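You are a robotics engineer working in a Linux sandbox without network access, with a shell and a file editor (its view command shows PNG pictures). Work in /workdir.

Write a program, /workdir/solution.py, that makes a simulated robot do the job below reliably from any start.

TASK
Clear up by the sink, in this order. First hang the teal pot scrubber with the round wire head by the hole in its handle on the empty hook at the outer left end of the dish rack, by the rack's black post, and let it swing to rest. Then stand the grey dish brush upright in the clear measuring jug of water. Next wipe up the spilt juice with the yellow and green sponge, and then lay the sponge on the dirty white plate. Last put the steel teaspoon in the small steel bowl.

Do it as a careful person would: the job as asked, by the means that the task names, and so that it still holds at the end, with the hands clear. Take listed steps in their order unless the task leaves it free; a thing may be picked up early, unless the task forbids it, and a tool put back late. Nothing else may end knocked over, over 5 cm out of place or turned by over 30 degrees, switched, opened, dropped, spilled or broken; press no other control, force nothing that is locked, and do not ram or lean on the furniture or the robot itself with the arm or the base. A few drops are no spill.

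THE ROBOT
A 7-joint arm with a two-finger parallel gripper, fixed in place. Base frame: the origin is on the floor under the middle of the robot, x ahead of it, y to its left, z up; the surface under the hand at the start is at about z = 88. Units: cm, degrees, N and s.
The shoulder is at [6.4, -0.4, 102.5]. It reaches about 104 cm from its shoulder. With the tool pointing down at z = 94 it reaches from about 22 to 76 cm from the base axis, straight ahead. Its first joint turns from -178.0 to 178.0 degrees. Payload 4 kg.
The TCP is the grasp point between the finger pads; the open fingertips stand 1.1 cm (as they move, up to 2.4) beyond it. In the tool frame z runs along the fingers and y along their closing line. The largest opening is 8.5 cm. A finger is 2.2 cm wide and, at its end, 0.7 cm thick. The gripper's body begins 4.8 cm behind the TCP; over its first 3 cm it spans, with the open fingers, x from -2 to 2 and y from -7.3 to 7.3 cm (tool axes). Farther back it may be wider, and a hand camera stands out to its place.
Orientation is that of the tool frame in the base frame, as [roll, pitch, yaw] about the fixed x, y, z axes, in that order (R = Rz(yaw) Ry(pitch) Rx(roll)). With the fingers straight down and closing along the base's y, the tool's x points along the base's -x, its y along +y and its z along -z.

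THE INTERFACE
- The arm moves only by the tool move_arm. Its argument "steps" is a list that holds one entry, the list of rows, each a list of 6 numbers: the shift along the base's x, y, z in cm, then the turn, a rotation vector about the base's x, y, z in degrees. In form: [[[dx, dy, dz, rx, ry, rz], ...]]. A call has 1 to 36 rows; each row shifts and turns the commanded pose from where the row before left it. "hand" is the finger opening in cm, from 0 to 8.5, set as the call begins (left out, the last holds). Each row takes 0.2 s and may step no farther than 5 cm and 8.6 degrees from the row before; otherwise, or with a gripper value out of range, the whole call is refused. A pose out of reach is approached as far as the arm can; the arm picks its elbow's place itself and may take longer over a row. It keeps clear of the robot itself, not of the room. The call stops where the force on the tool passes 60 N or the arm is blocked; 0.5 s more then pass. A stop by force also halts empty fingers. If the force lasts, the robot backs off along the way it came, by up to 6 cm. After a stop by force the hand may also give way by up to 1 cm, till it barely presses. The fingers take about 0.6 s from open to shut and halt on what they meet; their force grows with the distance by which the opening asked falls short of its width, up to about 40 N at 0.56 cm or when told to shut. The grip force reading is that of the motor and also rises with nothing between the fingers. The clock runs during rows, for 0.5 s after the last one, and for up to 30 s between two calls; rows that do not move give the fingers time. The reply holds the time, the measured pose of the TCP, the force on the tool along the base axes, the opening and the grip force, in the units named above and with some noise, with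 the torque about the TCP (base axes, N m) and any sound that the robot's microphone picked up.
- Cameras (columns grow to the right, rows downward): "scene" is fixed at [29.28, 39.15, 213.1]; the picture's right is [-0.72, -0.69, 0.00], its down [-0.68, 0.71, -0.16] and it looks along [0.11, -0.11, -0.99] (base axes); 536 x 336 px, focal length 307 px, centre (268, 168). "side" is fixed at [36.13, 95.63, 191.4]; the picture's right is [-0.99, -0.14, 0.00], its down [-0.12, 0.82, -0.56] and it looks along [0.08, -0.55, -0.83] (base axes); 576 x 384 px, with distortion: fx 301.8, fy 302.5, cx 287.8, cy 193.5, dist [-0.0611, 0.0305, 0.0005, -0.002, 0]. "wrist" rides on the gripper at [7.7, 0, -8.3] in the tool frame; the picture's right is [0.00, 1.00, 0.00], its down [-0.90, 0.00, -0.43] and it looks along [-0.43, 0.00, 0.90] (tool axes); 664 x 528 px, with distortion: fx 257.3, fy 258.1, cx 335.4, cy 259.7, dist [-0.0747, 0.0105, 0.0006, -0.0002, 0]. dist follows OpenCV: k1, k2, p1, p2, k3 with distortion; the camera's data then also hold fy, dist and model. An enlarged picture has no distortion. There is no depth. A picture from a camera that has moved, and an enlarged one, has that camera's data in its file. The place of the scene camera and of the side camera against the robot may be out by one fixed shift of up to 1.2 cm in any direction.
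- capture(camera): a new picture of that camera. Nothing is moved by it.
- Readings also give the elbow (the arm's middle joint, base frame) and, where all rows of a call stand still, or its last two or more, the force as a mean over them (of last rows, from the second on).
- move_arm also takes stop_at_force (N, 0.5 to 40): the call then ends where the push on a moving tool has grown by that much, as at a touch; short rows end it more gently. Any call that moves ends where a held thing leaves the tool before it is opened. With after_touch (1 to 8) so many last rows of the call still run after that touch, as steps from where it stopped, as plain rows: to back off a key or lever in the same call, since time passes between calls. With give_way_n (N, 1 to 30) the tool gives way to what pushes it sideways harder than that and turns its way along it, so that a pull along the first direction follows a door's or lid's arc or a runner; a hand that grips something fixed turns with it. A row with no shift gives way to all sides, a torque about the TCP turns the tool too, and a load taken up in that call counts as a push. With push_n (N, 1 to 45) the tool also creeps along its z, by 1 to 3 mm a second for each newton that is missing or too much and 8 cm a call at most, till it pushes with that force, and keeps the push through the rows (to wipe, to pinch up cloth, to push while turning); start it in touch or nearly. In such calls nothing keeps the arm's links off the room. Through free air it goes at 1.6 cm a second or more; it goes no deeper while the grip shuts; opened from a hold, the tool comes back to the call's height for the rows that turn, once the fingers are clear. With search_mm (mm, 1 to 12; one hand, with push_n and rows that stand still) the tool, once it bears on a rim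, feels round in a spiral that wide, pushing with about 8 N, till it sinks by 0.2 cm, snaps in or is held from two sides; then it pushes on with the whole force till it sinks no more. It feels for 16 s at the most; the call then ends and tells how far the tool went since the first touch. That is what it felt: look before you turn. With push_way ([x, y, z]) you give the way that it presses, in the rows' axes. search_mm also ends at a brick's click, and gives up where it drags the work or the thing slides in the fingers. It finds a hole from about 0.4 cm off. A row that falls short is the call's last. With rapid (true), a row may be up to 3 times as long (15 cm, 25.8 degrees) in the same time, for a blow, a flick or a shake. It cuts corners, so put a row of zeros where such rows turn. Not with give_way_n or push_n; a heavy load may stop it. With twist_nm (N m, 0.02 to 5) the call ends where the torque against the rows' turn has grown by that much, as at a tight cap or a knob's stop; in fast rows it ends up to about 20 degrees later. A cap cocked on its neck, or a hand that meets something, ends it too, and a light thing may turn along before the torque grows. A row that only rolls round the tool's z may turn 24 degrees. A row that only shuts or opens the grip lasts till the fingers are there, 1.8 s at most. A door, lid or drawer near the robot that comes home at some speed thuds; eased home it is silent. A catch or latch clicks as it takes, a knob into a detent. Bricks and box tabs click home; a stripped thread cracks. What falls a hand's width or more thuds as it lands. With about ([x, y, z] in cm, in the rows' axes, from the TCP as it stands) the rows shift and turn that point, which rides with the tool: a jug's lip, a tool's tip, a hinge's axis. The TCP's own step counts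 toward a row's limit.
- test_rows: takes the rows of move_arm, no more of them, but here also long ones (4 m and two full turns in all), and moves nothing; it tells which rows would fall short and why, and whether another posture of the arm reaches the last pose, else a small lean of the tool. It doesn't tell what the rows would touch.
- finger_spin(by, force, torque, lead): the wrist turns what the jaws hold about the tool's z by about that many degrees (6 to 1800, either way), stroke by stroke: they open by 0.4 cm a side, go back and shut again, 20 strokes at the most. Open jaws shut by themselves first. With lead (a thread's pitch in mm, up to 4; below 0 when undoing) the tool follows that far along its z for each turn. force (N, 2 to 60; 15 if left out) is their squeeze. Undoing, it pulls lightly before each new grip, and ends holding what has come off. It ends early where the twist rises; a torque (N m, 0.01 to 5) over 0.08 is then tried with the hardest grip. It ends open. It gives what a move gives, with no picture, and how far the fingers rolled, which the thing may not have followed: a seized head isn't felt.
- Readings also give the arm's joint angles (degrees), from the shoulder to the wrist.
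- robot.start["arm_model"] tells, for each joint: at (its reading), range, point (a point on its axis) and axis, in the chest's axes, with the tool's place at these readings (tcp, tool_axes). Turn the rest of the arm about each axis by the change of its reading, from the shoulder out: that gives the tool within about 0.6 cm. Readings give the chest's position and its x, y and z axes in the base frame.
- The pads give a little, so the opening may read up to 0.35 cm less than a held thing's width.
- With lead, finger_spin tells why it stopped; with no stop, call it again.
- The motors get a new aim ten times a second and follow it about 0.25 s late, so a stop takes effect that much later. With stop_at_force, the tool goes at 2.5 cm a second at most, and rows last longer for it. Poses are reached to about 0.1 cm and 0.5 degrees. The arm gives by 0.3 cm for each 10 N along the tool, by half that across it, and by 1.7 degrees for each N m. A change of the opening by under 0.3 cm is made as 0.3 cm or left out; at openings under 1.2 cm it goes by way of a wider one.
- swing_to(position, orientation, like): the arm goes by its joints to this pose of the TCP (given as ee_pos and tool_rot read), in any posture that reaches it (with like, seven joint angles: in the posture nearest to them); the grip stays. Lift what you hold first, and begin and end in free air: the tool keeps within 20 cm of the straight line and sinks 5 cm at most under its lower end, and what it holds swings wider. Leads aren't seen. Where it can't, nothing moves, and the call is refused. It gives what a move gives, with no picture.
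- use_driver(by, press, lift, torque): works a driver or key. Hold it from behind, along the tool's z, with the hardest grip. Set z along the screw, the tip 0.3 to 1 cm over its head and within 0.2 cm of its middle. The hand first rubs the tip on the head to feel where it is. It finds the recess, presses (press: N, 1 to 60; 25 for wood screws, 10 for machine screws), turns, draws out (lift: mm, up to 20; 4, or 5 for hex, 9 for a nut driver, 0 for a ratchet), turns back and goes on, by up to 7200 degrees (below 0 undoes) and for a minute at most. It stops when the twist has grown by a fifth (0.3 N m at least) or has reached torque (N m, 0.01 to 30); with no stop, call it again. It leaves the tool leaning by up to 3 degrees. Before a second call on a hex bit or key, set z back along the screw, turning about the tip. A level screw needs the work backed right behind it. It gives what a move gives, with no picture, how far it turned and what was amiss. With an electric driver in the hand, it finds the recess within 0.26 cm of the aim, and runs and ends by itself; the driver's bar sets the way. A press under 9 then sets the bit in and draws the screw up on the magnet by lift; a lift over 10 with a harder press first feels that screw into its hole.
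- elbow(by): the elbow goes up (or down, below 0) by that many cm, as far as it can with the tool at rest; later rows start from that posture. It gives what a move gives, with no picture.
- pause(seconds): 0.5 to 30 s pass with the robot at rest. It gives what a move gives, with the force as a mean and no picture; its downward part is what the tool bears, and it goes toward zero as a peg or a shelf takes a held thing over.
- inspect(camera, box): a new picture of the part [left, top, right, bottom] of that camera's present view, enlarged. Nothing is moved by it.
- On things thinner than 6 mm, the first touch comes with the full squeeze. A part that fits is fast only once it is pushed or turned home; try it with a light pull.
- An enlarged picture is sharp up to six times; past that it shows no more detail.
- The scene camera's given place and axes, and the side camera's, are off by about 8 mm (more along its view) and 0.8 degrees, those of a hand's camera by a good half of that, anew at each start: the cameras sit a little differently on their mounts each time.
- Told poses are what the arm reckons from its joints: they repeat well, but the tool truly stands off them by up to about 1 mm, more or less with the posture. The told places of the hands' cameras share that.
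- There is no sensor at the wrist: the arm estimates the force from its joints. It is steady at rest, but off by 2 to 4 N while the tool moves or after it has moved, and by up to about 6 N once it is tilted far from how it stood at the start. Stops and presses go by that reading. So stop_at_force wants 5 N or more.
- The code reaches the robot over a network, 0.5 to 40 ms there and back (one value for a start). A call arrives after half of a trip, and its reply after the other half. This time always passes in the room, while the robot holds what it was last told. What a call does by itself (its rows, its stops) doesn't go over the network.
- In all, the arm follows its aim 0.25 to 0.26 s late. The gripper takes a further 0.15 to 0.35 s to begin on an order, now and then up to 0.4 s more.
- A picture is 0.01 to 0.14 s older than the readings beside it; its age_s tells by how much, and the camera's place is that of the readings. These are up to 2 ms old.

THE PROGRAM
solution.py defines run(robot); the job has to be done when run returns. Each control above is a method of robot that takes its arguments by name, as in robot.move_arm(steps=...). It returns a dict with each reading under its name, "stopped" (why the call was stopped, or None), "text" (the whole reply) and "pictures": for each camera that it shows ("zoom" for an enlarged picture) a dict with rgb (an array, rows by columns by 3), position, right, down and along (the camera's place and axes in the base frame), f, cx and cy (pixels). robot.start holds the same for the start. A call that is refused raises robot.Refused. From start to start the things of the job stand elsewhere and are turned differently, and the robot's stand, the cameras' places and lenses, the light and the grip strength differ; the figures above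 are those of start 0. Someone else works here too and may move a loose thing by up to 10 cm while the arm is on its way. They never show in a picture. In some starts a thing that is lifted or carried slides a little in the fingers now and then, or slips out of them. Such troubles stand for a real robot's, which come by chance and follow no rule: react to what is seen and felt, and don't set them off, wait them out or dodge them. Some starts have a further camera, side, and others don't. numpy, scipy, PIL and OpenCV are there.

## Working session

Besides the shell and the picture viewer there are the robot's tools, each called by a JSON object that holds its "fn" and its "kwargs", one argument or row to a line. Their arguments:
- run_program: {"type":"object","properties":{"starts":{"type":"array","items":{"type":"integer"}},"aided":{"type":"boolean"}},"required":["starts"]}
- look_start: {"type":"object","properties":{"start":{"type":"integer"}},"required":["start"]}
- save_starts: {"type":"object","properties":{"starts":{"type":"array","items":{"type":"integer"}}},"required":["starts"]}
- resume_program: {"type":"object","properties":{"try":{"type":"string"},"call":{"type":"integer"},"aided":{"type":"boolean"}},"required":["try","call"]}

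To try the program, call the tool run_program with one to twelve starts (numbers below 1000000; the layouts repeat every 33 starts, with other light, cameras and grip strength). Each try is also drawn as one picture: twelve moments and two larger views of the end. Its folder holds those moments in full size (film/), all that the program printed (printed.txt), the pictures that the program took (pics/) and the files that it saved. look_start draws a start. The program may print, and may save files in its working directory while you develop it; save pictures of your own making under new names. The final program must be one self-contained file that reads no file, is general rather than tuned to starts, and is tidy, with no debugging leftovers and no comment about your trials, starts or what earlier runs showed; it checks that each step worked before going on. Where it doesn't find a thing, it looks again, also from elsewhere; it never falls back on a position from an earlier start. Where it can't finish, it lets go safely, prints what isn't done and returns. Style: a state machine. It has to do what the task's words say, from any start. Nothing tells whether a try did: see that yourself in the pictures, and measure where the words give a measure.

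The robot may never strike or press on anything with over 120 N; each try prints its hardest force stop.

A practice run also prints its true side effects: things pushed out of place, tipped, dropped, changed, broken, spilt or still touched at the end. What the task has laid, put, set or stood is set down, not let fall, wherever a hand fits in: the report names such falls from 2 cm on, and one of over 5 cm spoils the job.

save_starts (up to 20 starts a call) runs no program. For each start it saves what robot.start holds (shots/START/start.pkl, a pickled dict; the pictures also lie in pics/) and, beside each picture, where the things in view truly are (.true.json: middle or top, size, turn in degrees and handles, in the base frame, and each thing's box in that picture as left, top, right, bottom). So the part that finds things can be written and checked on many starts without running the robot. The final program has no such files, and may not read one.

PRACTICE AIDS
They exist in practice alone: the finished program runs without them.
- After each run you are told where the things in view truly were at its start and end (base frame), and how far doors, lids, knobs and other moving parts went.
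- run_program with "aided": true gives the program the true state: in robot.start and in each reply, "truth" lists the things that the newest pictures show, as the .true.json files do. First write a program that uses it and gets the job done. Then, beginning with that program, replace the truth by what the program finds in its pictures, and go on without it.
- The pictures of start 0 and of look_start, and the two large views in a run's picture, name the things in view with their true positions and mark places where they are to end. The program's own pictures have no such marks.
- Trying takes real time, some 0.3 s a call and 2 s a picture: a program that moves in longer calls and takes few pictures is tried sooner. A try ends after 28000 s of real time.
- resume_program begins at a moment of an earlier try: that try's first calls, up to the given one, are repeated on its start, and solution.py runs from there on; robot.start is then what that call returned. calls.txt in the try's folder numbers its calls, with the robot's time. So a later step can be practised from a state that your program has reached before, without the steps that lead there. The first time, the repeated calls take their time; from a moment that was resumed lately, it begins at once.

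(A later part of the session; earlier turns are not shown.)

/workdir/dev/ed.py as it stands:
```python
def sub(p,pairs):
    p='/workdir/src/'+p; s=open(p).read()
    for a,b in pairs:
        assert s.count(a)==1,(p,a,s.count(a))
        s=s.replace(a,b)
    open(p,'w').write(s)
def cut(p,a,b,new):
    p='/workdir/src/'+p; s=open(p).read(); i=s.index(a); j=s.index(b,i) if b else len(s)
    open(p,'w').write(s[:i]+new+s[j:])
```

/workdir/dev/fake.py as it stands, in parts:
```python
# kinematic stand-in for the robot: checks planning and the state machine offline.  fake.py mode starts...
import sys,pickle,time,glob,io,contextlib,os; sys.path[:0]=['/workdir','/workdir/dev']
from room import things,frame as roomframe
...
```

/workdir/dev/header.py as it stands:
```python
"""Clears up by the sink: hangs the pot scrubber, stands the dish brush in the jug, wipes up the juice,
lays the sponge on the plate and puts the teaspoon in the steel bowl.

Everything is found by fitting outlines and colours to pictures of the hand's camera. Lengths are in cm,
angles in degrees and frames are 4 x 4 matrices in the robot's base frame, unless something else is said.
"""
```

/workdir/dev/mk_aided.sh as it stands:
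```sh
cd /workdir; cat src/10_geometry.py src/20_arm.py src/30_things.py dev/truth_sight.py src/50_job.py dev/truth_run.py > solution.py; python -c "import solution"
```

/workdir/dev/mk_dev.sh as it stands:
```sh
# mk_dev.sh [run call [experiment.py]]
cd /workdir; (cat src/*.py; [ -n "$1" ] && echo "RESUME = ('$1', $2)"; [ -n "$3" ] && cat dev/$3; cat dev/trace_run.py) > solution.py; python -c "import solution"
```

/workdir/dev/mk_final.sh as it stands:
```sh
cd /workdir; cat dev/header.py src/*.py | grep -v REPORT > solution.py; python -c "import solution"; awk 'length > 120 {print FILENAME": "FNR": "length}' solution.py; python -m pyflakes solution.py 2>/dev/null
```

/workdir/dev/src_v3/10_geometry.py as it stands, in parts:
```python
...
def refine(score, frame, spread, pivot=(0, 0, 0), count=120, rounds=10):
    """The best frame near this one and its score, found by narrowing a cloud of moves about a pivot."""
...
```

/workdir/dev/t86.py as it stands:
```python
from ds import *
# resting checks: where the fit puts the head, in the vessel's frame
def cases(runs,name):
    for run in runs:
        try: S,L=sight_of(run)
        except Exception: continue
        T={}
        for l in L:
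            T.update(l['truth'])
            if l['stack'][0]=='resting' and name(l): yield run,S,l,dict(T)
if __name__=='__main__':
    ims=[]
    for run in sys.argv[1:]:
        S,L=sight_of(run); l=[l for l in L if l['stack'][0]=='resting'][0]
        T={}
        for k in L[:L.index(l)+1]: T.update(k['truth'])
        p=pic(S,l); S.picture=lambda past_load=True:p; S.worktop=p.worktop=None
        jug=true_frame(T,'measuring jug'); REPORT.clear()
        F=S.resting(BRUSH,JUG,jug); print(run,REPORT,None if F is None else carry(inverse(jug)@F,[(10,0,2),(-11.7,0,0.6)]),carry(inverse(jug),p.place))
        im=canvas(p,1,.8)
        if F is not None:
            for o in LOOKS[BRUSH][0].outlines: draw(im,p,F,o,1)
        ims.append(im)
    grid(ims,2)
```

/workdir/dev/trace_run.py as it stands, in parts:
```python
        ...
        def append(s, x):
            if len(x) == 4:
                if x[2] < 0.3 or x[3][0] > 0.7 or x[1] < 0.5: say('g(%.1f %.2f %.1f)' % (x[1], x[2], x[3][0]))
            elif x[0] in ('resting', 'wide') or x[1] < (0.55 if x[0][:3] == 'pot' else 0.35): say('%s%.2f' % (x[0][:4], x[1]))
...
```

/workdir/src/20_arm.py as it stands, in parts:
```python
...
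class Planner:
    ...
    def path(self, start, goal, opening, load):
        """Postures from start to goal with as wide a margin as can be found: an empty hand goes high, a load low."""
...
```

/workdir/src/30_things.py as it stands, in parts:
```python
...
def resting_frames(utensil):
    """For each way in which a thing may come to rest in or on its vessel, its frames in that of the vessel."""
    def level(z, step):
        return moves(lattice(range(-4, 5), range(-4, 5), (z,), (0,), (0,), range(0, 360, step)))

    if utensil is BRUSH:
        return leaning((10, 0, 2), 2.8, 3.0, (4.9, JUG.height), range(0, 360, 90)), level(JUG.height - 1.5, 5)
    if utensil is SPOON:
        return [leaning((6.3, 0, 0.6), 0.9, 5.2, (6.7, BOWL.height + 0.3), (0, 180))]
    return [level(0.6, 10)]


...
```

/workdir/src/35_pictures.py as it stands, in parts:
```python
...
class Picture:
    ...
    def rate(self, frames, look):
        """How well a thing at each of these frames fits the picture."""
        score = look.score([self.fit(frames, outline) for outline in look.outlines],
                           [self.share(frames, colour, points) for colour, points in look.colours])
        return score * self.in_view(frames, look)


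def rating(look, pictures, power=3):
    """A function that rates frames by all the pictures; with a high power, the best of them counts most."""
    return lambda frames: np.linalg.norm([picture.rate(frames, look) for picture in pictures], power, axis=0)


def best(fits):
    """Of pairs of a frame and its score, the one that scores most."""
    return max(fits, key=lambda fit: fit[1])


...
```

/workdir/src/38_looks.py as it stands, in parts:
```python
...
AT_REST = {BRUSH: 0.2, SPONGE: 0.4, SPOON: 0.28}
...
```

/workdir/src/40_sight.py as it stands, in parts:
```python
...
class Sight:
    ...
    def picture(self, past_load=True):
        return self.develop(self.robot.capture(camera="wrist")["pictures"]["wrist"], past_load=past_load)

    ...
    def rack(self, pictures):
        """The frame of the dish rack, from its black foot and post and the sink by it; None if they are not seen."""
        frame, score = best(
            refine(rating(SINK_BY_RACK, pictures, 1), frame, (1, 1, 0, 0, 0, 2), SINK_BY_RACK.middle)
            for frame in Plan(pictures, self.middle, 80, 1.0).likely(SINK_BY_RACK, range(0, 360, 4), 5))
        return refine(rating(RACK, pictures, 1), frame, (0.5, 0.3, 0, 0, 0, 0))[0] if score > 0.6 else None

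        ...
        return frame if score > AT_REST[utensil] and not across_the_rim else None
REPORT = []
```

```bash
cd /workdir/dev; export OMP_NUM_THREADS=1 OPENBLAS_NUM_THREADS=1; cat > /tmp/e1.py <<'E'
import sys; sys.path.insert(0,'/workdir/dev')
from ed import *
cut('40_sight.py','''        frame, score = best(
            refine(rating(look, [picture]), place @ frames[index]''','REPORT = []','''        (frame, score), *rivals = (
            best(refine(rating(look, [picture]), place @ frames[index], (0.4, 0.4, 0.3, 10, 3, 3), look.middle)
                 for look in looks for index in np.argsort(-picture.rate(place @ frames, look))[:5])
            for frames in resting_frames(utensil))
        REPORT.append(('resting', score))
        return frame if score > AT_REST[utensil] and all(score > 0.85 * rival for _, rival in rivals) else None
''')
sub('30_things.py',[('''    """For each way in which a thing may come to rest in or on its vessel, its frames in that of the vessel."""''',
'''    """The frames, in that of its vessel, in which a thing rests there as it should; then any across the rim."""''')])
E
python /tmp/e1.py; python t86.py 057_start59 057_start26 057_start34 054_start125;  (timeout 500 python fake.py none 0 "(1,4,6,21,26)" > /tmp/f0.txt 2>&1 & wait); cat /tmp/f0.txt; sed -n 1,80p fake.py
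```

```text
057_start59 [('resting', 0.49035510420799255)] None [-0.74  0.26 47.15]
057_start26 [('resting', 0.2809330224990845)] [[ 0.86  2.82  2.46]
 [-2.93 -7.14 21.42]] [-0.31  0.13 47.52]
057_start34 [('resting', 0.21153110265731814)] [[-0.63 -4.32  3.84]
 [ 2.06  9.62 20.31]] [-1.8  10.32 44.65]
054_start125 [('resting', 0.4084671139717102)] [[-0.61 -2.49  2.35]
 [-4.04 10.59 19.38]] [ 7.24 -9.05 44.92]
1 0 SHIFT dish brush | 
4 0 SHIFT dish brush | 
6 0 SHIFT dish brush | 
21 0 SHIFT dish brush | 
26 0 SHIFT dish brush | 
# kinematic stand-in for the robot: checks planning and the state machine offline.  fake.py mode starts...
import sys,pickle,time,glob,io,contextlib,os; sys.path[:0]=['/workdir','/workdir/dev']
from room import things,frame as roomframe
from ds import *
class World:
    class Refused(Exception): pass
    def __init__(s,n,mode,seed):
        s.start=pickle.load(open(f'/workdir/shots/{n}/start.pkl','rb')); s.k=Kinematics(s.start); s.g=g=np.random.default_rng([n,seed]); s.mode=mode
        s.q=np.radians(s.start['joint angles']); s.w=8.5; s.clock=0; T=things(n); s.calls=0; s.rack=true_frame(T,'rack'); s.out=[]
        s.P={t:true_frame(T,t.name) for t in THINGS.values()}
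        if s.P[JUG] is None: s.P[JUG]=s.rack@shift(g.uniform(-19,-7),g.uniform(-5,5))@turn(Z,g.uniform(0,360))
        s.P[BEAKER]=s.rack@shift(-5.5,22.4); r=s.rack
        s.clutter=Several([box(r,(-1.5,6),(10,24),(COUNTER,103.5)),box(r,(8.5,25),(13,26),(COUNTER,108.5)),Block(r@shift(9.5,33.3),(0,0),6,COUNTER,97.5),Block(r@shift(7.5,50.3),(0,0),6,COUNTER,101.5),Block(r@shift(7.2,61.8),(0,0),5,COUNTER,97.5)])
        s.held=None; s.slip=None
        for t in THINGS.values():
            if t.name.split()[-1] in mode: s.P[t]=s.free(t,s.P[t],10,30)
    def on_counter(s,pts):
        x,y,_=np.moveaxis(carry(inverse(s.rack),pts),-1,0); return (x>-43)&(y>-8)&(x<20)&(y<75)
    def free(s,t,F,reach,yaw):
        for _ in range(500):
            a=s.g.uniform(0,6.3); m=LOOKS[t][0].middle*(1,1,0); G=shift(*(reach*s.g.uniform(.1,1)**.5*np.array([np.cos(a),np.sin(a)])))@F@pose(m)@turn(Z,s.g.uniform(-yaw,yaw))@pose(-m)
            B=t.balls_in(G) if isinstance(t,Utensil) else np.insert(carry(G,circle(t.radius,1,16)),3,.5,axis=1)
            obs=[u.obstacle(f) for u,f in s.P.items() if u is not t]+[s.clutter,*furniture(s.rack).values()]
            if s.on_counter(B[:,:3]).all() and all((o.gap(B[:,:3])-B[:,3]).min()>0 for o in obs): return G
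            reach+=0.02
        return F
    tool=property(lambda s:s.k.forward(s.q[None])[0][0])
    def rd(s,stopped=None):
        F=s.tool; s.calls+=1
        if s.held and s.slip is not None and s.calls>s.slip:
            t=s.held; G=F@s.in_hand; s.P[t]=s.free(t,shift(*G[:2,3],COUNTER)@turn(Z,heading(G[:3,0])),4,40); s.held=None; s.w=0; s.out.append('slip'); s.slip=None
        return {'ee_pos':F[:3,3],'tool_rot':Rotation.from_matrix(F[:3,:3]).as_euler('xyz',degrees=True),'joint angles':np.degrees(s.q),'grip_width':s.w,'finger_force':30,'stopped':stopped,'clock':s.clock}
    def pause(s,seconds): s.clock+=seconds; return s.rd()
    def move_arm(s,steps,hand=None,stop_at_force=None,**k):
        u=s.job.step.utensil if s.job.left else None
        if hand is not None:
            if u and hand==u.squeeze and not s.held:
                s.held=u; s.in_hand=inverse(s.tool)@s.P[u]; s.w=u.width if u.squeeze==0 else u.squeeze+.15
                s.slip=s.calls+s.g.integers(2,5) if 'slip' in s.mode and s.g.random()<.4 else None
            else:
                s.w=hand
                if s.held: s.P[s.held]=s.tool@s.in_hand; s.held=None
        F=s.tool
        for r in steps[0]:
            assert np.linalg.norm(r[:3])<=5 and np.linalg.norm(r[3:])<=8.6
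            F=pose(F[:3,3]+r[:3],Rotation.from_rotvec(r[3:],degrees=True).as_matrix()@F[:3,:3]); q,ok=s.k.track(F[None],s.q[None]); s.q=q[0]; s.clock+=.2
            if not ok[0] and s.out[-1:]!=['short']: s.out.append('short')
        s.clock+=.5
        return s.rd('as much as was asked' if stop_at_force==5 else None)
    def swing_to(s,position,orientation,like):
        s.clock+=0.6+0.05*np.abs(np.array(like)-np.degrees(s.q)).max(); s.q=np.radians(like); return s.rd()
class Clutter(Clutter):
    def __init__(s,p,middle,rack): s.plan=Plan([],middle,70,1.); x,y,_=np.moveaxis(carry(inverse(rack),s.plan.points),-1,0); s.top=(x>-43)&(y>-8)
    def forget(s,o): pass
    def gap(s,p): return W.clutter.gap(p)
    def bare(s,p):
        obs=[u.obstacle(f) for u,f in W.P0.items()]+[W.clutter]
        return np.all(W.on_counter(p)&(np.min([o.gap(p) for o in obs],axis=0)>1),axis=1)
class Sight:
    def __init__(s,robot,arm):
        sc=robot.start['pictures']['scene']; p,d=np.array(sc['position']),np.array(sc['along']); s.middle=p+d*(COUNTER-p[2])/d[2]
    def picture(s): return type('P',(),{})()
    def enlarged(s,*a): pass
    def rack(s,p): return W.rack
    def locate(s,t,p=None): return W.P[t]
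    search=locate
    def gone(s,*a): return False
    def spill(s,p): return carry(W.rack@shift(-27,30.8),circle(4.2))
    def traces(s,p): return None
    def hook(s,p,g): return W.rack@HOOK_ON_RACK
    def hold(s,u,h): return h
    def hanging(s,h): return on_hook(h,1.3,-1.25,0)
    def resting(s,u,v,p): return W.P[u] if np.linalg.norm((W.P[u]-p)[:2,3])<12 else None
import vis; vis.Sight=Sight; vis.Clutter=Clutter
class Traced(Job):
    def rate_goals(s,u,h,near,*a):
        p,c=Job.rate_goals(s,u,h,near,*a)
        if s.arm.held and os.environ.get('V'): W.out.append('%s %.1f(%d)'%(s.step.state.name,c.min(),np.isfinite(c).sum()))
        return p,c
    def drag(s):
```

```bash
cd /workdir; sh dev/mk_final.sh; python dev/lint.py | grep -v "unused method Job"; cp solution.py dev/final_v4.py; sh dev/mk_dev.sh
```

```text
unused top: []
unused attrs []
['                print(f"{state.name.lower()}: {trouble}")', '            print(f"not done: {step.words}")']
```

{"fn": "run_program", "kwargs": {
  "starts": [59,300,301,302,303,304,305,306,307,308,309,310],
  "aided": true
}}

```text
start 59: the program ran to its end; ended at 350 s after 204 calls; force stops 0; side effects: none; picture: runs/058_start59/film.png
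truly, at the start (base frame, cm): pot scrubber middle [22.9, -31.5, 89.4], turned -90.0 degrees; can opener hook top [13.0, -81.0, 116.7], turned 180.0 degrees; dish brush middle [68.7, -61.5, 90.0], turned -177.0 degrees; sponge middle [48.9, -57.3, 89.6]; lunch plate middle [69.1, -31.8, 89.0], turned 147.0 degrees; teaspoon middle [42.1, -23.1, 88.7], turned 15.0 degrees; steel bowl middle [0.0, -76.6, 90.7], turned 180.0 degrees; measuring jug middle [17.9, -50.8, 95.2], turned -174.0 degrees; plastic beaker middle [34.6, -59.5, 97.7], turned 180.0 degrees; plastic beaker middle [34.6, -59.5, 94.3], turned 180.0 degrees
truly, at the end (base frame, cm): pot scrubber middle [13.0, -80.7, 105.3], turned -7.0 degrees; can opener hook top [13.0, -81.0, 116.7], turned 180.0 degrees; dish brush middle [19.9, -47.6, 99.1], turned -98.0 degrees; sponge middle [69.1, -32.0, 90.2]; lunch plate middle [69.1, -31.8, 89.0], turned 147.0 degrees; teaspoon middle [-3.1, -78.3, 92.0], turned 19.0 degrees; steel bowl middle [0.0, -76.5, 90.7], turned 180.0 degrees; rice bowl middle [3.1, -74.6, 128.1], turned -156.0 degrees; patterned bowl middle [-0.9, -74.6, 127.3], turned 4.0 degrees; marbled dish middle [-6.9, -75.3, 128.6], turned 6.0 degrees; measuring jug middle [17.9, -50.8, 95.2], turned -174.0 degrees; ribbed glass middle [-15.0, -79.4, 130.3], turned 180.0 degrees
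truly, parts that move: cutlery drawer slides from 0 (shut) to 420 (open) mm: 0 at the start, 0 to 0 on the way, 0 at the end; utensil drawer slides from 0 (shut) to 420 (open) mm: 0 at the start, 0 to 0 on the way, 0 at the end; spray bottle trigger turns from 0 (shut) to 20 (open) degrees: -0 at the start, -0 to -0 on the way, -0 at the end; kettle switch turns from 0 (shut) to 14 (open) degrees: 0 at the start, 0 to 0 on the way, 0 at the end; tea drawer slides from 0 (shut) to 420 (open) mm: 0 at the start, 0 to 0 on the way, 0 at the end; tap spout turns from 0 (shut) to 35 (open) degrees: 0 at the start, 0 to 0 on the way, 0 at the end; tap lever turns from 0 (shut) to 48 (open) degrees: 0 at the start, 0 to 0 on the way, 0 at the end
SURVEY@0 brush!1.3,1 FIND_HOOK@11 PICK@21 HANG@37 CHECK@60 PICK@66 SHIFT@82 slid(1.1,4) PICK@93 g(1.0 0.51 1.1) slid(1.0,2) STAND@109 CHECK@130 rest0.32 PICK@137 WIPE@149 CHECK@159 LAY@161 g(0.9 0.29 0.3) CHECK@171 rest0.92 PICK@174 PUT@186 g(0.0 0.05 9.8) CHECK@197 rest0.40 PARK@201 tilt 121 clock 350 cpu 42

start 300: the program ran to its end; ended at 308 s after 184 calls; force stops 0; side effects: none; picture: runs/058_start300/film.png
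truly, at the start (base frame, cm): pot scrubber middle [36.5, 12.9, 89.4], turned 0.0 degrees; dish brush middle [62.5, 42.2, 90.0], turned 1.0 degrees; sponge middle [60.4, 52.5, 89.6]; lunch plate middle [36.0, 57.5, 89.0], turned 10.0 degrees; teaspoon middle [29.2, 32.6, 88.7], turned 53.0 degrees; steel bowl middle [81.5, -10.0, 90.7], turned -90.0 degrees; plastic beaker middle [64.5, 24.6, 97.7], turned -90.0 degrees; plastic beaker middle [64.5, 24.6, 94.3], turned -90.0 degrees; salt spoon middle [72.1, 15.7, 97.6], turned -115.0 degrees; sugar jar lid middle [71.7, 22.7, 98.1], turned -90.0 degrees; salt jar lid middle [72.1, 15.7, 98.3], turned -90.0 degrees; measuring jug middle [59.9, -2.6, 95.2], turned 96.0 degrees; sugar jar middle [71.7, 22.7, 93.2], turned -90.0 degrees; salt jar middle [72.1, 15.7, 93.2], turned -90.0 degrees
truly, at the end (base frame, cm): pot scrubber middle [85.6, 3.0, 105.3], turned 93.0 degrees; dish brush middle [57.2, -2.8, 99.1], turned -25.0 degrees; sponge middle [36.1, 57.6, 90.2]; lunch plate middle [36.0, 57.5, 89.0], turned 10.0 degrees; teaspoon middle [82.6, -13.8, 92.1], turned 105.0 degrees; steel bowl middle [81.5, -10.0, 90.7], turned -90.0 degrees; measuring jug middle [59.9, -2.6, 95.2], turned 96.0 degrees; rice bowl middle [79.6, -6.9, 128.1], turned -66.0 degrees; patterned bowl middle [79.6, -10.9, 127.3], turned 94.0 degrees; marbled dish middle [80.3, -16.8, 128.6], turned 96.0 degrees; salt spoon middle [72.1, 15.7, 97.6], turned -115.0 degrees
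truly, parts that move: cutlery drawer slides from 0 (shut) to 420 (open) mm: 0 at the start, 0 to 0 on the way, 0 at the end; utensil drawer slides from 0 (shut) to 420 (open) mm: 0 at the start, 0 to 0 on the way, 0 at the end; spray bottle trigger turns from 0 (shut) to 20 (open) degrees: -0 at the start, -0 to -0 on the way, -0 at the end; tea drawer slides from 0 (shut) to 420 (open) mm: 0 at the start, 0 to 0 on the way, 0 at the end; kettle switch turns from 0 (shut) to 14 (open) degrees: 0 at the start, 0 to 0 on the way, 0 at the end; tap spout turns from 0 (shut) to 35 (open) degrees: 0 at the start, 0 to 0 on the way, 0 at the end; tap lever turns from 0 (shut) to 48 (open) degrees: 0 at the start, 0 to 0 on the way, 0 at the end
SURVEY@0 FIND_HOOK@10 PICK@20 HANG@35 CHECK@56 PICK@62 STAND@77 CHECK@98 rest0.40 PICK@102 WIPE@114 CHECK@125 LAY@127 CHECK@136 rest0.88 PICK@139 g(1.0 0.09 9.0)
pick: the teaspoon is no longer where it was
RECOVER@147 PICK@153 PUT@167 g(0.0 0.00 1.3) CHECK@177 rest0.43 PARK@181 tilt 122 clock 308 cpu 41

start 301: the program ran to its end; ended at 314 s after 185 calls; force stops 0; side effects: none; picture: runs/058_start301/film.png
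truly, at the start (base frame, cm): pot scrubber middle [31.5, -7.1, 89.4], turned 0.0 degrees; can opener hook top [81.0, -17.0, 116.7], turned -90.0 degrees; dish brush middle [59.6, 40.7, 90.0], turned 107.0 degrees; sponge middle [56.5, 17.8, 89.6]; lunch plate middle [36.1, 35.1, 89.0], turned -163.0 degrees; teaspoon middle [23.3, 8.5, 88.7], turned -97.0 degrees; steel bowl middle [76.6, -30.0, 90.7], turned -90.0 degrees; measuring jug middle [51.8, -11.7, 95.2], turned 83.0 degrees; rice bowl middle [74.6, -26.8, 128.1], turned -66.0 degrees; salt spoon middle [67.1, -4.3, 97.6], turned -115.0 degrees; patterned bowl middle [74.6, -30.9, 127.3], turned 94.0 degrees; plastic beaker middle [59.5, 4.6, 97.7], turned -90.0 degrees; salt jar lid middle [67.1, -4.3, 98.3], turned -90.0 degrees
truly, at the end (base frame, cm): pot scrubber middle [80.7, -16.9, 105.3], turned 85.0 degrees; can opener hook top [81.0, -17.0, 116.7], turned -90.0 degrees; dish brush middle [51.9, -10.8, 99.8], turned -94.0 degrees; sponge middle [36.3, 35.4, 90.2]; lunch plate middle [36.1, 35.1, 89.0], turned -163.0 degrees; teaspoon middle [74.8, -33.0, 92.0], turned 52.0 degrees; steel bowl middle [76.6, -30.0, 90.7], turned -90.0 degrees; measuring jug middle [51.8, -11.7, 95.2], turned 83.0 degrees; rice bowl middle [74.6, -26.8, 128.1], turned -66.0 degrees; patterned bowl middle [74.6, -30.9, 127.3], turned 94.0 degrees; salt spoon middle [67.1, -4.3, 97.6], turned -115.0 degrees; marbled dish middle [75.3, -36.8, 128.6], turned 96.0 degrees; salt jar lid middle [67.1, -4.3, 98.3], turned -90.0 degrees; plastic beaker middle [59.5, 4.6, 97.7], turned -90.0 degrees; sugar jar lid middle [66.7, 2.7, 98.1], turned -90.0 degrees; plastic beaker middle [59.5, 4.6, 94.3], turned -90.0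 degrees
truly, parts that move: tap spout turns from 0 (shut) to 35 (open) degrees: 0 at the start, 0 to 0 on the way, 0 at the end; cutlery drawer slides from 0 (shut) to 420 (open) mm: 0 at the start, 0 to 0 on the way, 0 at the end; utensil drawer slides from 0 (shut) to 420 (open) mm: 0 at the start, 0 to 0 on the way, 0 at the end; spray bottle trigger turns from 0 (shut) to 20 (open) degrees: -0 at the start, -0 to -0 on the way, -0 at the end; kettle switch turns from 0 (shut) to 14 (open) degrees: 0 at the start, 0 to 0 on the way, 0 at the end; kettle lid turns from 0 (shut) to 82 (open) degrees: -0 at the start, -0 to -0 on the way, -0 at the end; tea drawer slides from 0 (shut) to 420 (open) mm: 0 at the start, 0 to 0 on the way, 0 at the end; tap lever turns from 0 (shut) to 48 (open) degrees: 0 at the start, 0 to 0 on the way, 0 at the end
SURVEY@0 teaspoon? FIND_HOOK@10 PICK@20 HANG@34 CHECK@51 PICK@57 slid(1.0,3) STAND@71 slid(1.6,48) dish0.27 slid(0.5,15)
stand: the dish brush has slid in the fingers
RECOVER@77 dish0.31 dish0.26 slid(0.9,3) slid(0.3,8) slid(0.8,9) STAND@91 CHECK@104 rest0.35 PICK@107 WIPE@120 CHECK@130 LAY@132 CHECK@141 rest0.93 PICK@143 PUT@161 CHECK@176 rest0.47 PARK@178 tilt 69 clock 314 cpu 37

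start 302: the program ran to its end; ended at 304 s after 189 calls; force stops 0; side effects: none; picture: runs/058_start302/film.png
truly, at the start (base frame, cm): pot scrubber middle [41.5, 17.9, 89.4], turned 0.0 degrees; can opener hook top [91.0, 8.0, 116.7], turned -90.0 degrees; dish brush middle [67.5, 47.2, 90.0], turned 1.0 degrees; sponge middle [60.0, 39.5, 89.6]; lunch plate middle [38.0, 55.2, 89.0], turned 84.0 degrees; teaspoon middle [36.0, 35.0, 88.7], turned -90.0 degrees; steel bowl middle [86.6, -5.0, 90.7], turned -90.0 degrees; measuring jug middle [57.4, 2.8, 95.2], turned 95.0 degrees; plastic beaker middle [69.5, 29.6, 97.7], turned -90.0 degrees; plastic beaker middle [69.5, 29.6, 94.3], turned -90.0 degrees; salt spoon middle [77.1, 20.7, 97.6], turned -115.0 degrees; salt jar lid middle [77.1, 20.7, 98.3], turned -90.0 degrees; sugar jar lid middle [76.7, 27.7, 98.1], turned -90.0 degrees
truly, at the end (base frame, cm): pot scrubber middle [90.7, 8.1, 105.3], turned 89.0 degrees; can opener hook top [91.0, 8.0, 116.7], turned -90.0 degrees; dish brush middle [56.1, 4.0, 99.1], turned -67.0 degrees; sponge middle [38.0, 55.4, 90.2]; lunch plate middle [38.0, 55.2, 89.0], turned 84.0 degrees; teaspoon middle [87.1, -1.2, 92.0], turned -108.0 degrees; steel bowl middle [86.4, -4.4, 90.7], turned -88.0 degrees; measuring jug middle [57.4, 2.8, 95.2], turned 95.0 degrees; patterned bowl middle [84.6, -5.9, 127.3], turned 94.0 degrees; rice bowl middle [84.6, -1.8, 128.1], turned -66.0 degrees; marbled dish middle [85.3, -11.8, 128.6], turned 96.0 degrees
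truly, parts that move: cutlery drawer slides from 0 (shut) to 420 (open) mm: 0 at the start, 0 to 0 on the way, 0 at the end; utensil drawer slides from 0 (shut) to 420 (open) mm: 0 at the start, 0 to 0 on the way, 0 at the end; spray bottle trigger turns from 0 (shut) to 20 (open) degrees: -0 at the start, -0 to -0 on the way, -0 at the end; tea drawer slides from 0 (shut) to 420 (open) mm: 0 at the start, 0 to 0 on the way, 0 at the end; kettle switch turns from 0 (shut) to 14 (open) degrees: 0 at the start, 0 to 0 on the way, 0 at the end; tap spout turns from 0 (shut) to 35 (open) degrees: 0 at the start, 0 to 0 on the way, 0 at the end
SURVEY@0 FIND_HOOK@11 PICK@21 HANG@36 CHECK@53 PICK@71 STAND@86 STOPPED@87(the held thing left the tool; the commanded pose is now the ; [ 49.  57. 100.] [-157.  -16.  -25.] q [ 52.  42. -13.  60.  25.  56. -91.] f [-0. -0.  2.])
stand: the dish brush slipped out of the fingers
RECOVER@87 PICK@91 slid(1.3,3) STAND@103 CHECK@122 rest0.42 PICK@127 WIPE@138 CHECK@147 LAY@149 CHECK@157 rest0.82 PICK@159 g(1.0 0.26 0.1) PUT@170 g(0.5 0.26 0.1) CHECK@181 rest0.54 PARK@185 tilt 122 clock 304 cpu 36

start 303: the program ran to its end; ended at 338 s after 198 calls; force stops 0; side effects: none; picture: runs/058_start303/film.png
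truly, at the start (base frame, cm): pot scrubber middle [41.5, 12.9, 89.4], turned 0.0 degrees; can opener hook top [91.0, 3.0, 116.7], turned -90.0 degrees; dish brush middle [71.2, 50.3, 90.0], turned -94.0 degrees; sponge middle [60.7, 54.1, 89.6]; lunch plate middle [40.9, 52.9, 89.0], turned 171.0 degrees; teaspoon middle [33.0, 27.0, 88.7], turned -96.0 degrees; steel bowl middle [86.5, -10.0, 90.7], turned -90.0 degrees; measuring jug middle [63.5, -2.2, 95.2], turned -158.0 degrees
truly, at the end (base frame, cm): pot scrubber middle [90.7, 3.0, 105.3], turned 87.0 degrees; can opener hook top [91.0, 3.0, 116.7], turned -90.0 degrees; dish brush middle [64.1, 1.3, 99.1], turned -78.0 degrees; sponge middle [40.9, 52.8, 90.2]; lunch plate middle [40.9, 52.9, 89.0], turned 171.0 degrees; teaspoon middle [86.7, -6.7, 91.9], turned -121.0 degrees; steel bowl middle [85.5, -9.4, 90.7], turned -91.0 degrees; measuring jug middle [63.5, -2.2, 95.2], turned -158.0 degrees; patterned bowl middle [84.6, -10.9, 127.3], turned 94.0 degrees; rice bowl middle [84.6, -6.9, 128.1], turned -66.0 degrees; marbled dish middle [85.3, -16.8, 128.6], turned 96.0 degrees
truly, parts that move: cutlery drawer slides from 0 (shut) to 420 (open) mm: 0 at the start, 0 to 0 on the way, 0 at the end; utensil drawer slides from 0 (shut) to 420 (open) mm: 0 at the start, 0 to 0 on the way, 0 at the end; spray bottle trigger turns from 0 (shut) to 20 (open) degrees: -0 at the start, -0 to -0 on the way, -0 at the end; tea drawer slides from 0 (shut) to 420 (open) mm: 0 at the start, 0 to 0 on the way, 0 at the end; kettle switch turns from 0 (shut) to 14 (open) degrees: 0 at the start, 0 to 0 on the way, 0 at the end; tap spout turns from 0 (shut) to 35 (open) degrees: 0 at the start, 0 to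 0 on the way, 0 at the end; tap lever turns from 0 (shut) to 48 (open) degrees: 0 at the start, 0 to 0 on the way, 0 at the end
SURVEY@0 FIND_HOOK@12 PICK@22 HANG@36 CHECK@58 PICK@64 SHIFT@79 slid(0.5,14) PICK@90 STAND@106 CHECK@125 rest0.36 PICK@131 WIPE@142 CHECK@154 LAY@157 CHECK@165 rest0.86 PICK@168 PUT@179 CHECK@191 rest0.51 PARK@194 tilt 122 clock 338 cpu 40

start 304: the program ran to its end; ended at 312 s after 186 calls; force stops 0; side effects: none; picture: runs/058_start304/film.png
truly, at the start (base frame, cm): pot scrubber middle [36.5, 7.9, 89.4], turned 0.0 degrees; can opener hook top [86.0, -2.0, 116.7], turned -90.0 degrees; dish brush middle [62.5, 37.2, 90.0], turned 1.0 degrees; sponge middle [57.0, 48.3, 89.6]; lunch plate middle [35.1, 49.2, 89.0], turned 105.0 degrees; teaspoon middle [29.1, 27.7, 88.7], turned 90.0 degrees; steel bowl middle [81.6, -15.0, 90.7], turned -90.0 degrees; measuring jug middle [58.3, -5.5, 95.2], turned -92.0 degrees; rice bowl middle [79.6, -11.8, 128.1], turned -66.0 degrees; patterned bowl middle [79.6, -15.9, 127.3], turned 94.0 degrees
truly, at the end (base frame, cm): pot scrubber middle [85.7, -1.9, 105.3], turned 81.0 degrees; can opener hook top [86.0, -2.0, 116.7], turned -90.0 degrees; dish brush middle [55.3, -4.2, 99.1], turned 3.0 degrees; sponge middle [35.3, 49.3, 90.2]; lunch plate middle [35.1, 49.2, 89.0], turned 105.0 degrees; teaspoon middle [80.6, -19.4, 92.2], turned 99.0 degrees; steel bowl middle [81.3, -15.3, 90.7], turned -93.0 degrees; measuring jug middle [58.3, -5.5, 95.2], turned -92.0 degrees; rice bowl middle [79.6, -11.8, 128.1], turned -66.0 degrees; patterned bowl middle [79.6, -15.9, 127.3], turned 94.0 degrees; marbled dish middle [80.3, -21.8, 128.6], turned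 96.0 degrees
truly, parts that move: cutlery drawer slides from 0 (shut) to 420 (open) mm: 0 at the start, 0 to 0 on the way, 0 at the end; utensil drawer slides from 0 (shut) to 420 (open) mm: 0 at the start, 0 to 0 on the way, 0 at the end; spray bottle trigger turns from 0 (shut) to 20 (open) degrees: -0 at the start, -0 to -0 on the way, -0 at the end; tea drawer slides from 0 (shut) to 420 (open) mm: 0 at the start, 0 to 0 on the way, 0 at the end; kettle switch turns from 0 (shut) to 14 (open) degrees: 0 at the start, 0 to 0 on the way, 0 at the end; tap spout turns from 0 (shut) to 35 (open) degrees: 0 at the start, 0 to 0 on the way, 0 at the end; tap lever turns from 0 (shut) to 48 (open) degrees: 0 at the start, 0 to 0 on the way, 0 at the end
SURVEY@0 FIND_HOOK@12 PICK@22 g(1.0 0.56 4.1)
pick: the pot scrubber is no longer where it was
RECOVER@34 PICK@39 HANG@50 CHECK@72 PICK@78 slid(1.1,1) STAND@93 CHECK@116 rest0.38 PICK@121 WIPE@132 CHECK@143 LAY@146 CHECK@155 rest0.92 PICK@157 PUT@168 g(0.0 0.08 9.0) CHECK@179 rest0.35 PARK@182 tilt 122 clock 312 cpu 40

start 305: the program ran to its end; ended at 295 s after 174 calls; force stops 0; side effects: none; picture: runs/058_start305/film.png
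truly, at the start (base frame, cm): pot scrubber middle [36.5, 17.9, 89.4], turned 0.0 degrees; can opener hook top [86.0, 8.0, 116.7], turned -90.0 degrees; dish brush middle [62.5, 47.2, 90.0], turned 1.0 degrees; sponge middle [49.4, 57.0, 89.6]; lunch plate middle [32.0, 64.6, 89.0], turned 89.0 degrees; teaspoon middle [31.3, 45.6, 88.7], turned 119.0 degrees; steel bowl middle [81.5, -5.0, 90.7], turned -90.0 degrees; measuring jug middle [58.6, 12.5, 95.2], turned 74.0 degrees; plastic beaker middle [64.5, 29.6, 97.7], turned -90.0 degrees; plastic beaker middle [64.5, 29.6, 94.3], turned -90.0 degrees; salt spoon middle [72.1, 20.7, 97.6], turned -115.0 degrees; sugar jar lid middle [71.7, 27.7, 98.1], turned -90.0 degrees; salt jar lid middle [72.1, 20.7, 98.3], turned -90.0 degrees
truly, at the end (base frame, cm): pot scrubber middle [85.6, 7.9, 105.3], turned 94.0 degrees; can opener hook top [86.0, 8.0, 116.7], turned -90.0 degrees; dish brush middle [57.5, 13.4, 99.8], turned -76.0 degrees; sponge middle [31.8, 64.6, 90.2]; lunch plate middle [32.0, 64.6, 89.0], turned 89.0 degrees; teaspoon middle [81.6, -1.4, 92.0], turned -104.0 degrees; steel bowl middle [81.0, -4.5, 90.7], turned -87.0 degrees; rice bowl middle [79.6, -1.9, 128.1], turned -66.0 degrees; patterned bowl middle [79.6, -5.9, 127.3], turned 94.0 degrees; measuring jug middle [58.6, 12.5, 95.2], turned 74.0 degrees; marbled dish middle [80.3, -11.8, 128.6], turned 96.0 degrees; ribbed glass middle [84.4, -20.0, 130.3], turned -90.0 degrees; salt spoon middle [72.1, 20.7, 97.6], turned -115.0 degrees
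truly, parts that move: cutlery drawer slides from 0 (shut) to 420 (open) mm: 0 at the start, 0 to 0 on the way, 0 at the end; utensil drawer slides from 0 (shut) to 420 (open) mm: 0 at the start, 0 to 0 on the way, 0 at the end; spray bottle trigger turns from 0 (shut) to 20 (open) degrees: -0 at the start, -0 to -0 on the way, -0 at the end; tea drawer slides from 0 (shut) to 420 (open) mm: 0 at the start, 0 to 0 on the way, 0 at the end; tap spout turns from 0 (shut) to 35 (open) degrees: 0 at the start, 0 to 0 on the way, 0 at the end
SURVEY@0 FIND_HOOK@10 PICK@20 HANG@37 CHECK@54 PICK@66 STAND@81 CHECK@102 rest0.59 PICK@105 WIPE@117 CHECK@128 LAY@130 CHECK@139 rest0.95 PICK@141 PUT@152 g(0.0 0.01 1.0) CHECK@165 rest0.50 PARK@170 tilt 68 clock 295 cpu 36

start 306: the program ran to its end; ended at 296 s after 171 calls; force stops 0; side effects: none; picture: runs/058_start306/film.png
truly, at the start (base frame, cm): pot scrubber middle [36.5, 27.9, 89.4], turned 0.0 degrees; can opener hook top [86.0, 18.0, 116.7], turned -90.0 degrees; dish brush middle [62.5, 57.2, 90.0], turned 1.0 degrees; sponge middle [55.0, 49.5, 89.6]; lunch plate middle [43.8, 73.2, 89.0], turned 14.0 degrees; teaspoon middle [32.8, 48.2, 88.7], turned -70.0 degrees; steel bowl middle [81.6, 5.0, 90.7], turned -90.0 degrees
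truly, at the end (base frame, cm): pot scrubber middle [85.7, 18.0, 105.3], turned 89.0 degrees; can opener hook top [86.0, 18.0, 116.7], turned -90.0 degrees; dish brush middle [52.8, 21.2, 99.8], turned -115.0 degrees; sponge middle [44.1, 73.4, 90.2]; lunch plate middle [43.8, 73.2, 89.0], turned 14.0 degrees; teaspoon middle [82.4, 1.7, 92.0], turned 107.0 degrees; steel bowl middle [81.3, 4.7, 90.7], turned -92.0 degrees; marbled dish middle [80.3, -1.8, 128.6], turned 96.0 degrees; patterned bowl middle [79.6, 4.1, 127.3], turned 94.0 degrees; rice bowl middle [79.6, 8.1, 128.1], turned -66.0 degrees; tap spout middle [79.2, -19.5, 114.0], turned to 0.0 degrees (shut 0.0, open 35.0); measuring jug middle [53.1, 17.8, 95.2], turned -39.0 degrees; ribbed glass middle [84.4, -10.0, 130.3], turned -90.0 degrees; ringed plate middle [79.4, -29.1, 131.8], turned 90.0 degrees
truly, parts that move: tap spout turns from 0 (shut) to 35 (open) degrees: 0 at the start, 0 to 0 on the way, 0 at the end; cutlery drawer slides from 0 (shut) to 420 (open) mm: 0 at the start, 0 to 0 on the way, 0 at the end; utensil drawer slides from 0 (shut) to 420 (open) mm: 0 at the start, 0 to 0 on the way, 0 at the end; spray bottle trigger turns from 0 (shut) to 20 (open) degrees: -0 at the start, -0 to -0 on the way, -0 at the end; tea drawer slides from 0 (shut) to 420 (open) mm: 0 at the start, 0 to 0 on the way, 0 at the end; kettle switch turns from 0 (shut) to 14 (open) degrees: 0 at the start, 0 to 0 on the way, 0 at the end; tap lever turns from 0 (shut) to 48 (open) degrees: 0 at the start, 0 to 0 on the way, 0 at the end
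SURVEY@0 FIND_HOOK@10 PICK@21 HANG@37 CHECK@54 PICK@60 g(1.0 0.47 1.0) STAND@75 CHECK@96 rest0.49 PICK@99 WIPE@110 CHECK@119 LAY@122 CHECK@131 rest0.92 PICK@133 PUT@145 g(0.0 0.02 8.5) CHECK@160 rest0.44 PARK@167 tilt 59 clock 296 cpu 37

start 307: the program ran to its end; ended at 317 s after 189 calls; force stops 0; side effects: none; picture: runs/058_start307/film.png
truly, at the start (base frame, cm): pot scrubber middle [36.5, 17.9, 89.4], turned 0.0 degrees; can opener hook top [86.0, 8.0, 116.7], turned -90.0 degrees; dish brush middle [56.5, 58.6, 90.0], turned 114.0 degrees; sponge middle [55.0, 39.5, 89.6]; lunch plate middle [34.4, 59.3, 89.0], turned -80.0 degrees; teaspoon middle [26.1, 32.2, 88.7], turned 83.0 degrees; steel bowl middle [81.5, -5.0, 90.7], turned -90.0 degrees
truly, at the end (base frame, cm): pot scrubber middle [85.7, 8.0, 105.3], turned 87.0 degrees; can opener hook top [86.0, 8.0, 116.7], turned -90.0 degrees; dish brush middle [51.8, 3.1, 99.7], turned -104.0 degrees; sponge middle [34.1, 59.7, 90.2]; lunch plate middle [34.4, 59.3, 89.0], turned -80.0 degrees; teaspoon middle [82.5, -8.0, 91.9], turned 113.0 degrees; steel bowl middle [81.5, -5.0, 90.7], turned -90.0 degrees; measuring jug middle [51.2, 2.1, 95.2], turned 81.0 degrees; patterned bowl middle [79.6, -5.9, 127.3], turned 94.0 degrees; rice bowl middle [79.6, -1.9, 128.1], turned -66.0 degrees; marbled dish middle [80.3, -11.8, 128.6], turned 96.0 degrees; ribbed glass middle [84.4, -20.0, 130.3], turned -90.0 degrees; tap spout middle [79.2, -29.5, 114.0], turned to 0.0 degrees (shut 0.0, open 35.0)
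truly, parts that move: tap spout turns from 0 (shut) to 35 (open) degrees: 0 at the start, 0 to 0 on the way, 0 at the end; cutlery drawer slides from 0 (shut) to 420 (open) mm: 0 at the start, 0 to 0 on the way, 0 at the end; utensil drawer slides from 0 (shut) to 420 (open) mm: 0 at the start, 0 to 0 on the way, 0 at the end; spray bottle trigger turns from 0 (shut) to 20 (open) degrees: -0 at the start, -0 to -0 on the way, -0 at the end; tea drawer slides from 0 (shut) to 420 (open) mm: 0 at the start, 0 to 0 on the way, 0 at the end; tap lever turns from 0 (shut) to 48 (open) degrees: 0 at the start, 0 to 0 on the way, 0 at the end
SURVEY@0 FIND_HOOK@10 PICK@20 pot 0.44 wide0.44 slid(2.0,8) HANG@35 SHIFT@35 STOPPED@36(the held thing left the tool; the commanded pose is now the ; [37. 17. 96.] [180.  -0. -91.] q [  29.   11.    1.  110.    0.   59. -119.] f [ 0.  0. -1.])
shift: the pot scrubber slipped out of the fingers
RECOVER@36 PICK@40 HANG@51 CHECK@68 PICK@80 STAND@96 slid(0.2,7) g(1.0 0.55 0.8) CHECK@119 rest0.62 PICK@127 WIPE@138 CHECK@147 LAY@149 CHECK@159 rest0.92 PICK@161 PUT@172 g(0.0 0.00 2.3) CHECK@183 rest0.44 PARK@186 tilt 59 clock 317 cpu 39

start 308: the program ran to its end; ended at 315 s after 193 calls; force stops 0; side effects: none; picture: runs/058_start308/film.png
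truly, at the start (base frame, cm): pot scrubber middle [38.5, -13.2, 89.4], turned -45.0 degrees; can opener hook top [66.5, -55.1, 116.7], turned -135.0 degrees; dish brush middle [77.6, -10.8, 90.0], turned -44.0 degrees; sponge middle [66.8, -10.9, 89.6]; lunch plate middle [77.5, 11.2, 89.0], turned 47.0 degrees; teaspoon middle [41.6, 0.3, 88.7], turned -133.0 degrees; steel bowl middle [54.1, -61.2, 90.7], turned -135.0 degrees; measuring jug middle [46.9, -43.2, 95.2], turned -32.0 degrees; patterned bowl middle [52.1, -60.4, 127.3], turned 49.0 degrees; rice bowl middle [55.0, -57.6, 128.1], turned -111.0 degrees; marbled dish middle [48.4, -65.1, 128.6], turned 51.0 degrees
truly, at the end (base frame, cm): pot scrubber middle [66.2, -54.9, 105.3], turned 48.0 degrees; can opener hook top [66.5, -55.1, 116.7], turned -135.0 degrees; dish brush middle [47.9, -41.4, 99.8], turned -151.0 degrees; sponge middle [77.7, 11.2, 90.2]; lunch plate middle [77.5, 11.2, 89.0], turned 47.0 degrees; teaspoon middle [57.4, -58.9, 92.0], turned -152.0 degrees; steel bowl middle [54.3, -60.5, 90.7], turned -131.0 degrees; patterned bowl middle [52.1, -60.4, 127.3], turned 49.0 degrees; rice bowl middle [55.0, -57.6, 128.1], turned -111.0 degrees; marbled dish middle [48.4, -65.1, 128.6], turned 51.0 degrees
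truly, parts that move: tap spout turns from 0 (shut) to 35 (open) degrees: 0 at the start, 0 to 0 on the way, 0 at the end; cutlery drawer slides from 0 (shut) to 420 (open) mm: 0 at the start, 0 to 0 on the way, 0 at the end; spray bottle trigger turns from 0 (shut) to 20 (open) degrees: -0 at the start, -0 to -0 on the way, -0 at the end; tea drawer slides from 0 (shut) to 420 (open) mm: 0 at the start, 0 to 0 on the way, 0 at the end; kettle switch turns from 0 (shut) to 14 (open) degrees: 0 at the start, 0 to 0 on the way, 0 at the end
SURVEY@0 FIND_HOOK@11 PICK@22 g(1.0 0.26 7.8)
pick: the pot scrubber is no longer where it was
RECOVER@34 PICK@39 HANG@50 CHECK@71 PICK@87 STAND@103 CHECK@124 rest0.46 PICK@127 WIPE@138 CHECK@146 LAY@148 CHECK@158 rest0.92 PICK@160 PUT@173 CHECK@185 rest0.46 PARK@189 tilt 62 clock 315 cpu 41

start 309: the program ran to its end; ended at 311 s after 180 calls; force stops 0; side effects: none; picture: runs/058_start309/film.png
truly, at the start (base frame, cm): pot scrubber middle [36.5, 12.9, 89.4], turned 0.0 degrees; can opener hook top [86.0, 3.0, 116.7], turned -90.0 degrees; dish brush middle [62.5, 42.2, 90.0], turned 1.0 degrees; sponge middle [53.2, 31.5, 89.6]; lunch plate middle [36.1, 58.9, 89.0], turned -12.0 degrees; teaspoon middle [27.1, 28.1, 88.7], turned -107.0 degrees; steel bowl middle [81.5, -10.0, 90.7], turned -90.0 degrees; plastic beaker middle [64.5, 24.6, 97.7], turned -90.0 degrees; plastic beaker middle [64.5, 24.6, 94.3], turned -90.0 degrees
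truly, at the end (base frame, cm): pot scrubber middle [85.7, 3.0, 105.3], turned 84.0 degrees; can opener hook top [86.0, 3.0, 116.7], turned -90.0 degrees; dish brush middle [53.8, 1.1, 99.1], turned 15.0 degrees; sponge middle [36.1, 59.1, 90.2]; lunch plate middle [36.1, 58.9, 89.0], turned -12.0 degrees; teaspoon middle [82.2, -11.9, 91.7], turned 97.0 degrees; steel bowl middle [81.5, -10.0, 90.7], turned -90.0 degrees; measuring jug middle [57.2, 0.7, 95.2], turned -71.0 degrees; rice bowl middle [79.6, -6.9, 128.1], turned -66.0 degrees; patterned bowl middle [79.6, -10.9, 127.3], turned 94.0 degrees; marbled dish middle [80.3, -16.8, 128.6], turned 96.0 degrees; salt spoon middle [72.1, 15.7, 97.6], turned -115.0 degrees
truly, parts that move: cutlery drawer slides from 0 (shut) to 420 (open) mm: 0 at the start, 0 to 0 on the way, 0 at the end; utensil drawer slides from 0 (shut) to 420 (open) mm: 0 at the start, 0 to 0 on the way, 0 at the end; tea drawer slides from 0 (shut) to 420 (open) mm: 0 at the start, 0 to 0 on the way, 0 at the end; spray bottle trigger turns from 0 (shut) to 20 (open) degrees: -0 at the start, -0 to -0 on the way, -0 at the end; tap spout turns from 0 (shut) to 35 (open) degrees: 0 at the start, 0 to 0 on the way, 0 at the end; tap lever turns from 0 (shut) to 48 (open) degrees: 0 at the start, 0 to 0 on the way, 0 at the end
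SURVEY@0 FIND_HOOK@11 PICK@21 HANG@37 CHECK@56 PICK@62 slid(0.9,2) STAND@77 CHECK@98 rest0.40 PICK@103 WIPE@114 CHECK@126 LAY@129 CHECK@139 rest0.89 PICK@142 PUT@155 g(0.0 0.00 1.7) CHECK@169 rest0.48 PARK@173 tilt 122 clock 311 cpu 36

start 310: the program ran to its end; ended at 293 s after 173 calls; force stops 0; side effects: none; picture: runs/058_start310/film.png
truly, at the start (base frame, cm): pot scrubber middle [36.5, 7.9, 89.4], turned 0.0 degrees; can opener hook top [86.0, -2.0, 116.7], turned -90.0 degrees; dish brush middle [62.5, 37.2, 90.0], turned 1.0 degrees; sponge middle [59.3, 44.7, 89.6]; lunch plate middle [40.9, 53.2, 89.0], turned -12.0 degrees; teaspoon middle [29.3, 29.6, 88.7], turned 161.0 degrees; steel bowl middle [81.5, -15.0, 90.7], turned -90.0 degrees; plastic beaker middle [64.5, 19.6, 97.7], turned -90.0 degrees; plastic beaker middle [64.5, 19.6, 94.3], turned -90.0 degrees; sugar jar lid middle [71.7, 17.7, 98.1], turned -90.0 degrees; salt spoon middle [72.1, 10.7, 97.6], turned -115.0 degrees; salt jar lid middle [72.1, 10.7, 98.3], turned -90.0 degrees; sugar jar middle [71.7, 17.7, 93.2], turned -90.0 degrees
truly, at the end (base frame, cm): pot scrubber middle [85.7, -1.9, 105.3], turned 82.0 degrees; can opener hook top [86.0, -2.0, 116.7], turned -90.0 degrees; dish brush middle [60.4, -4.1, 99.1], turned -46.0 degrees; sponge middle [41.1, 53.3, 90.2]; lunch plate middle [40.9, 53.2, 89.0], turned -12.0 degrees; teaspoon middle [82.2, -19.4, 92.1], turned 101.0 degrees; steel bowl middle [81.4, -15.9, 90.7], turned -92.0 degrees; measuring jug middle [61.7, -7.4, 95.2], turned -128.0 degrees; rice bowl middle [79.6, -11.9, 128.1], turned -66.0 degrees; patterned bowl middle [79.6, -15.9, 127.3], turned 94.0 degrees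; marbled dish middle [80.3, -21.8, 128.6], turned 96.0 degrees; salt spoon middle [72.1, 10.7, 97.6], turned -115.0 degrees
truly, parts that move: cutlery drawer slides from 0 (shut) to 420 (open) mm: 0 at the start, 0 to 0 on the way, 0 at the end; utensil drawer slides from 0 (shut) to 420 (open) mm: 0 at the start, 0 to 0 on the way, 0 at the end; tea drawer slides from 0 (shut) to 420 (open) mm: 0 at the start, 0 to 0 on the way, 0 at the end; spray bottle trigger turns from 0 (shut) to 20 (open) degrees: -0 at the start, -0 to -0 on the way, -0 at the end; kettle switch turns from 0 (shut) to 14 (open) degrees: 0 at the start, 0 to 0 on the way, 0 at the end; tap spout turns from 0 (shut) to 35 (open) degrees: 0 at the start, 0 to 0 on the way, 0 at the end; tap lever turns from 0 (shut) to 48 (open) degrees: 0 at the start, 0 to 0 on the way, 0 at the end
SURVEY@0 FIND_HOOK@10 PICK@20 HANG@34 CHECK@56 PICK@64 STAND@80 CHECK@103 rest0.28 PICK@108 WIPE@120 CHECK@130 LAY@133 CHECK@142 rest0.90 PICK@144 g(1.0 0.23 0.1) PUT@157 g(0.4 0.19 0.4) CHECK@168 rest0.39 PARK@171 tilt 122 clock 293 cpu 39
```

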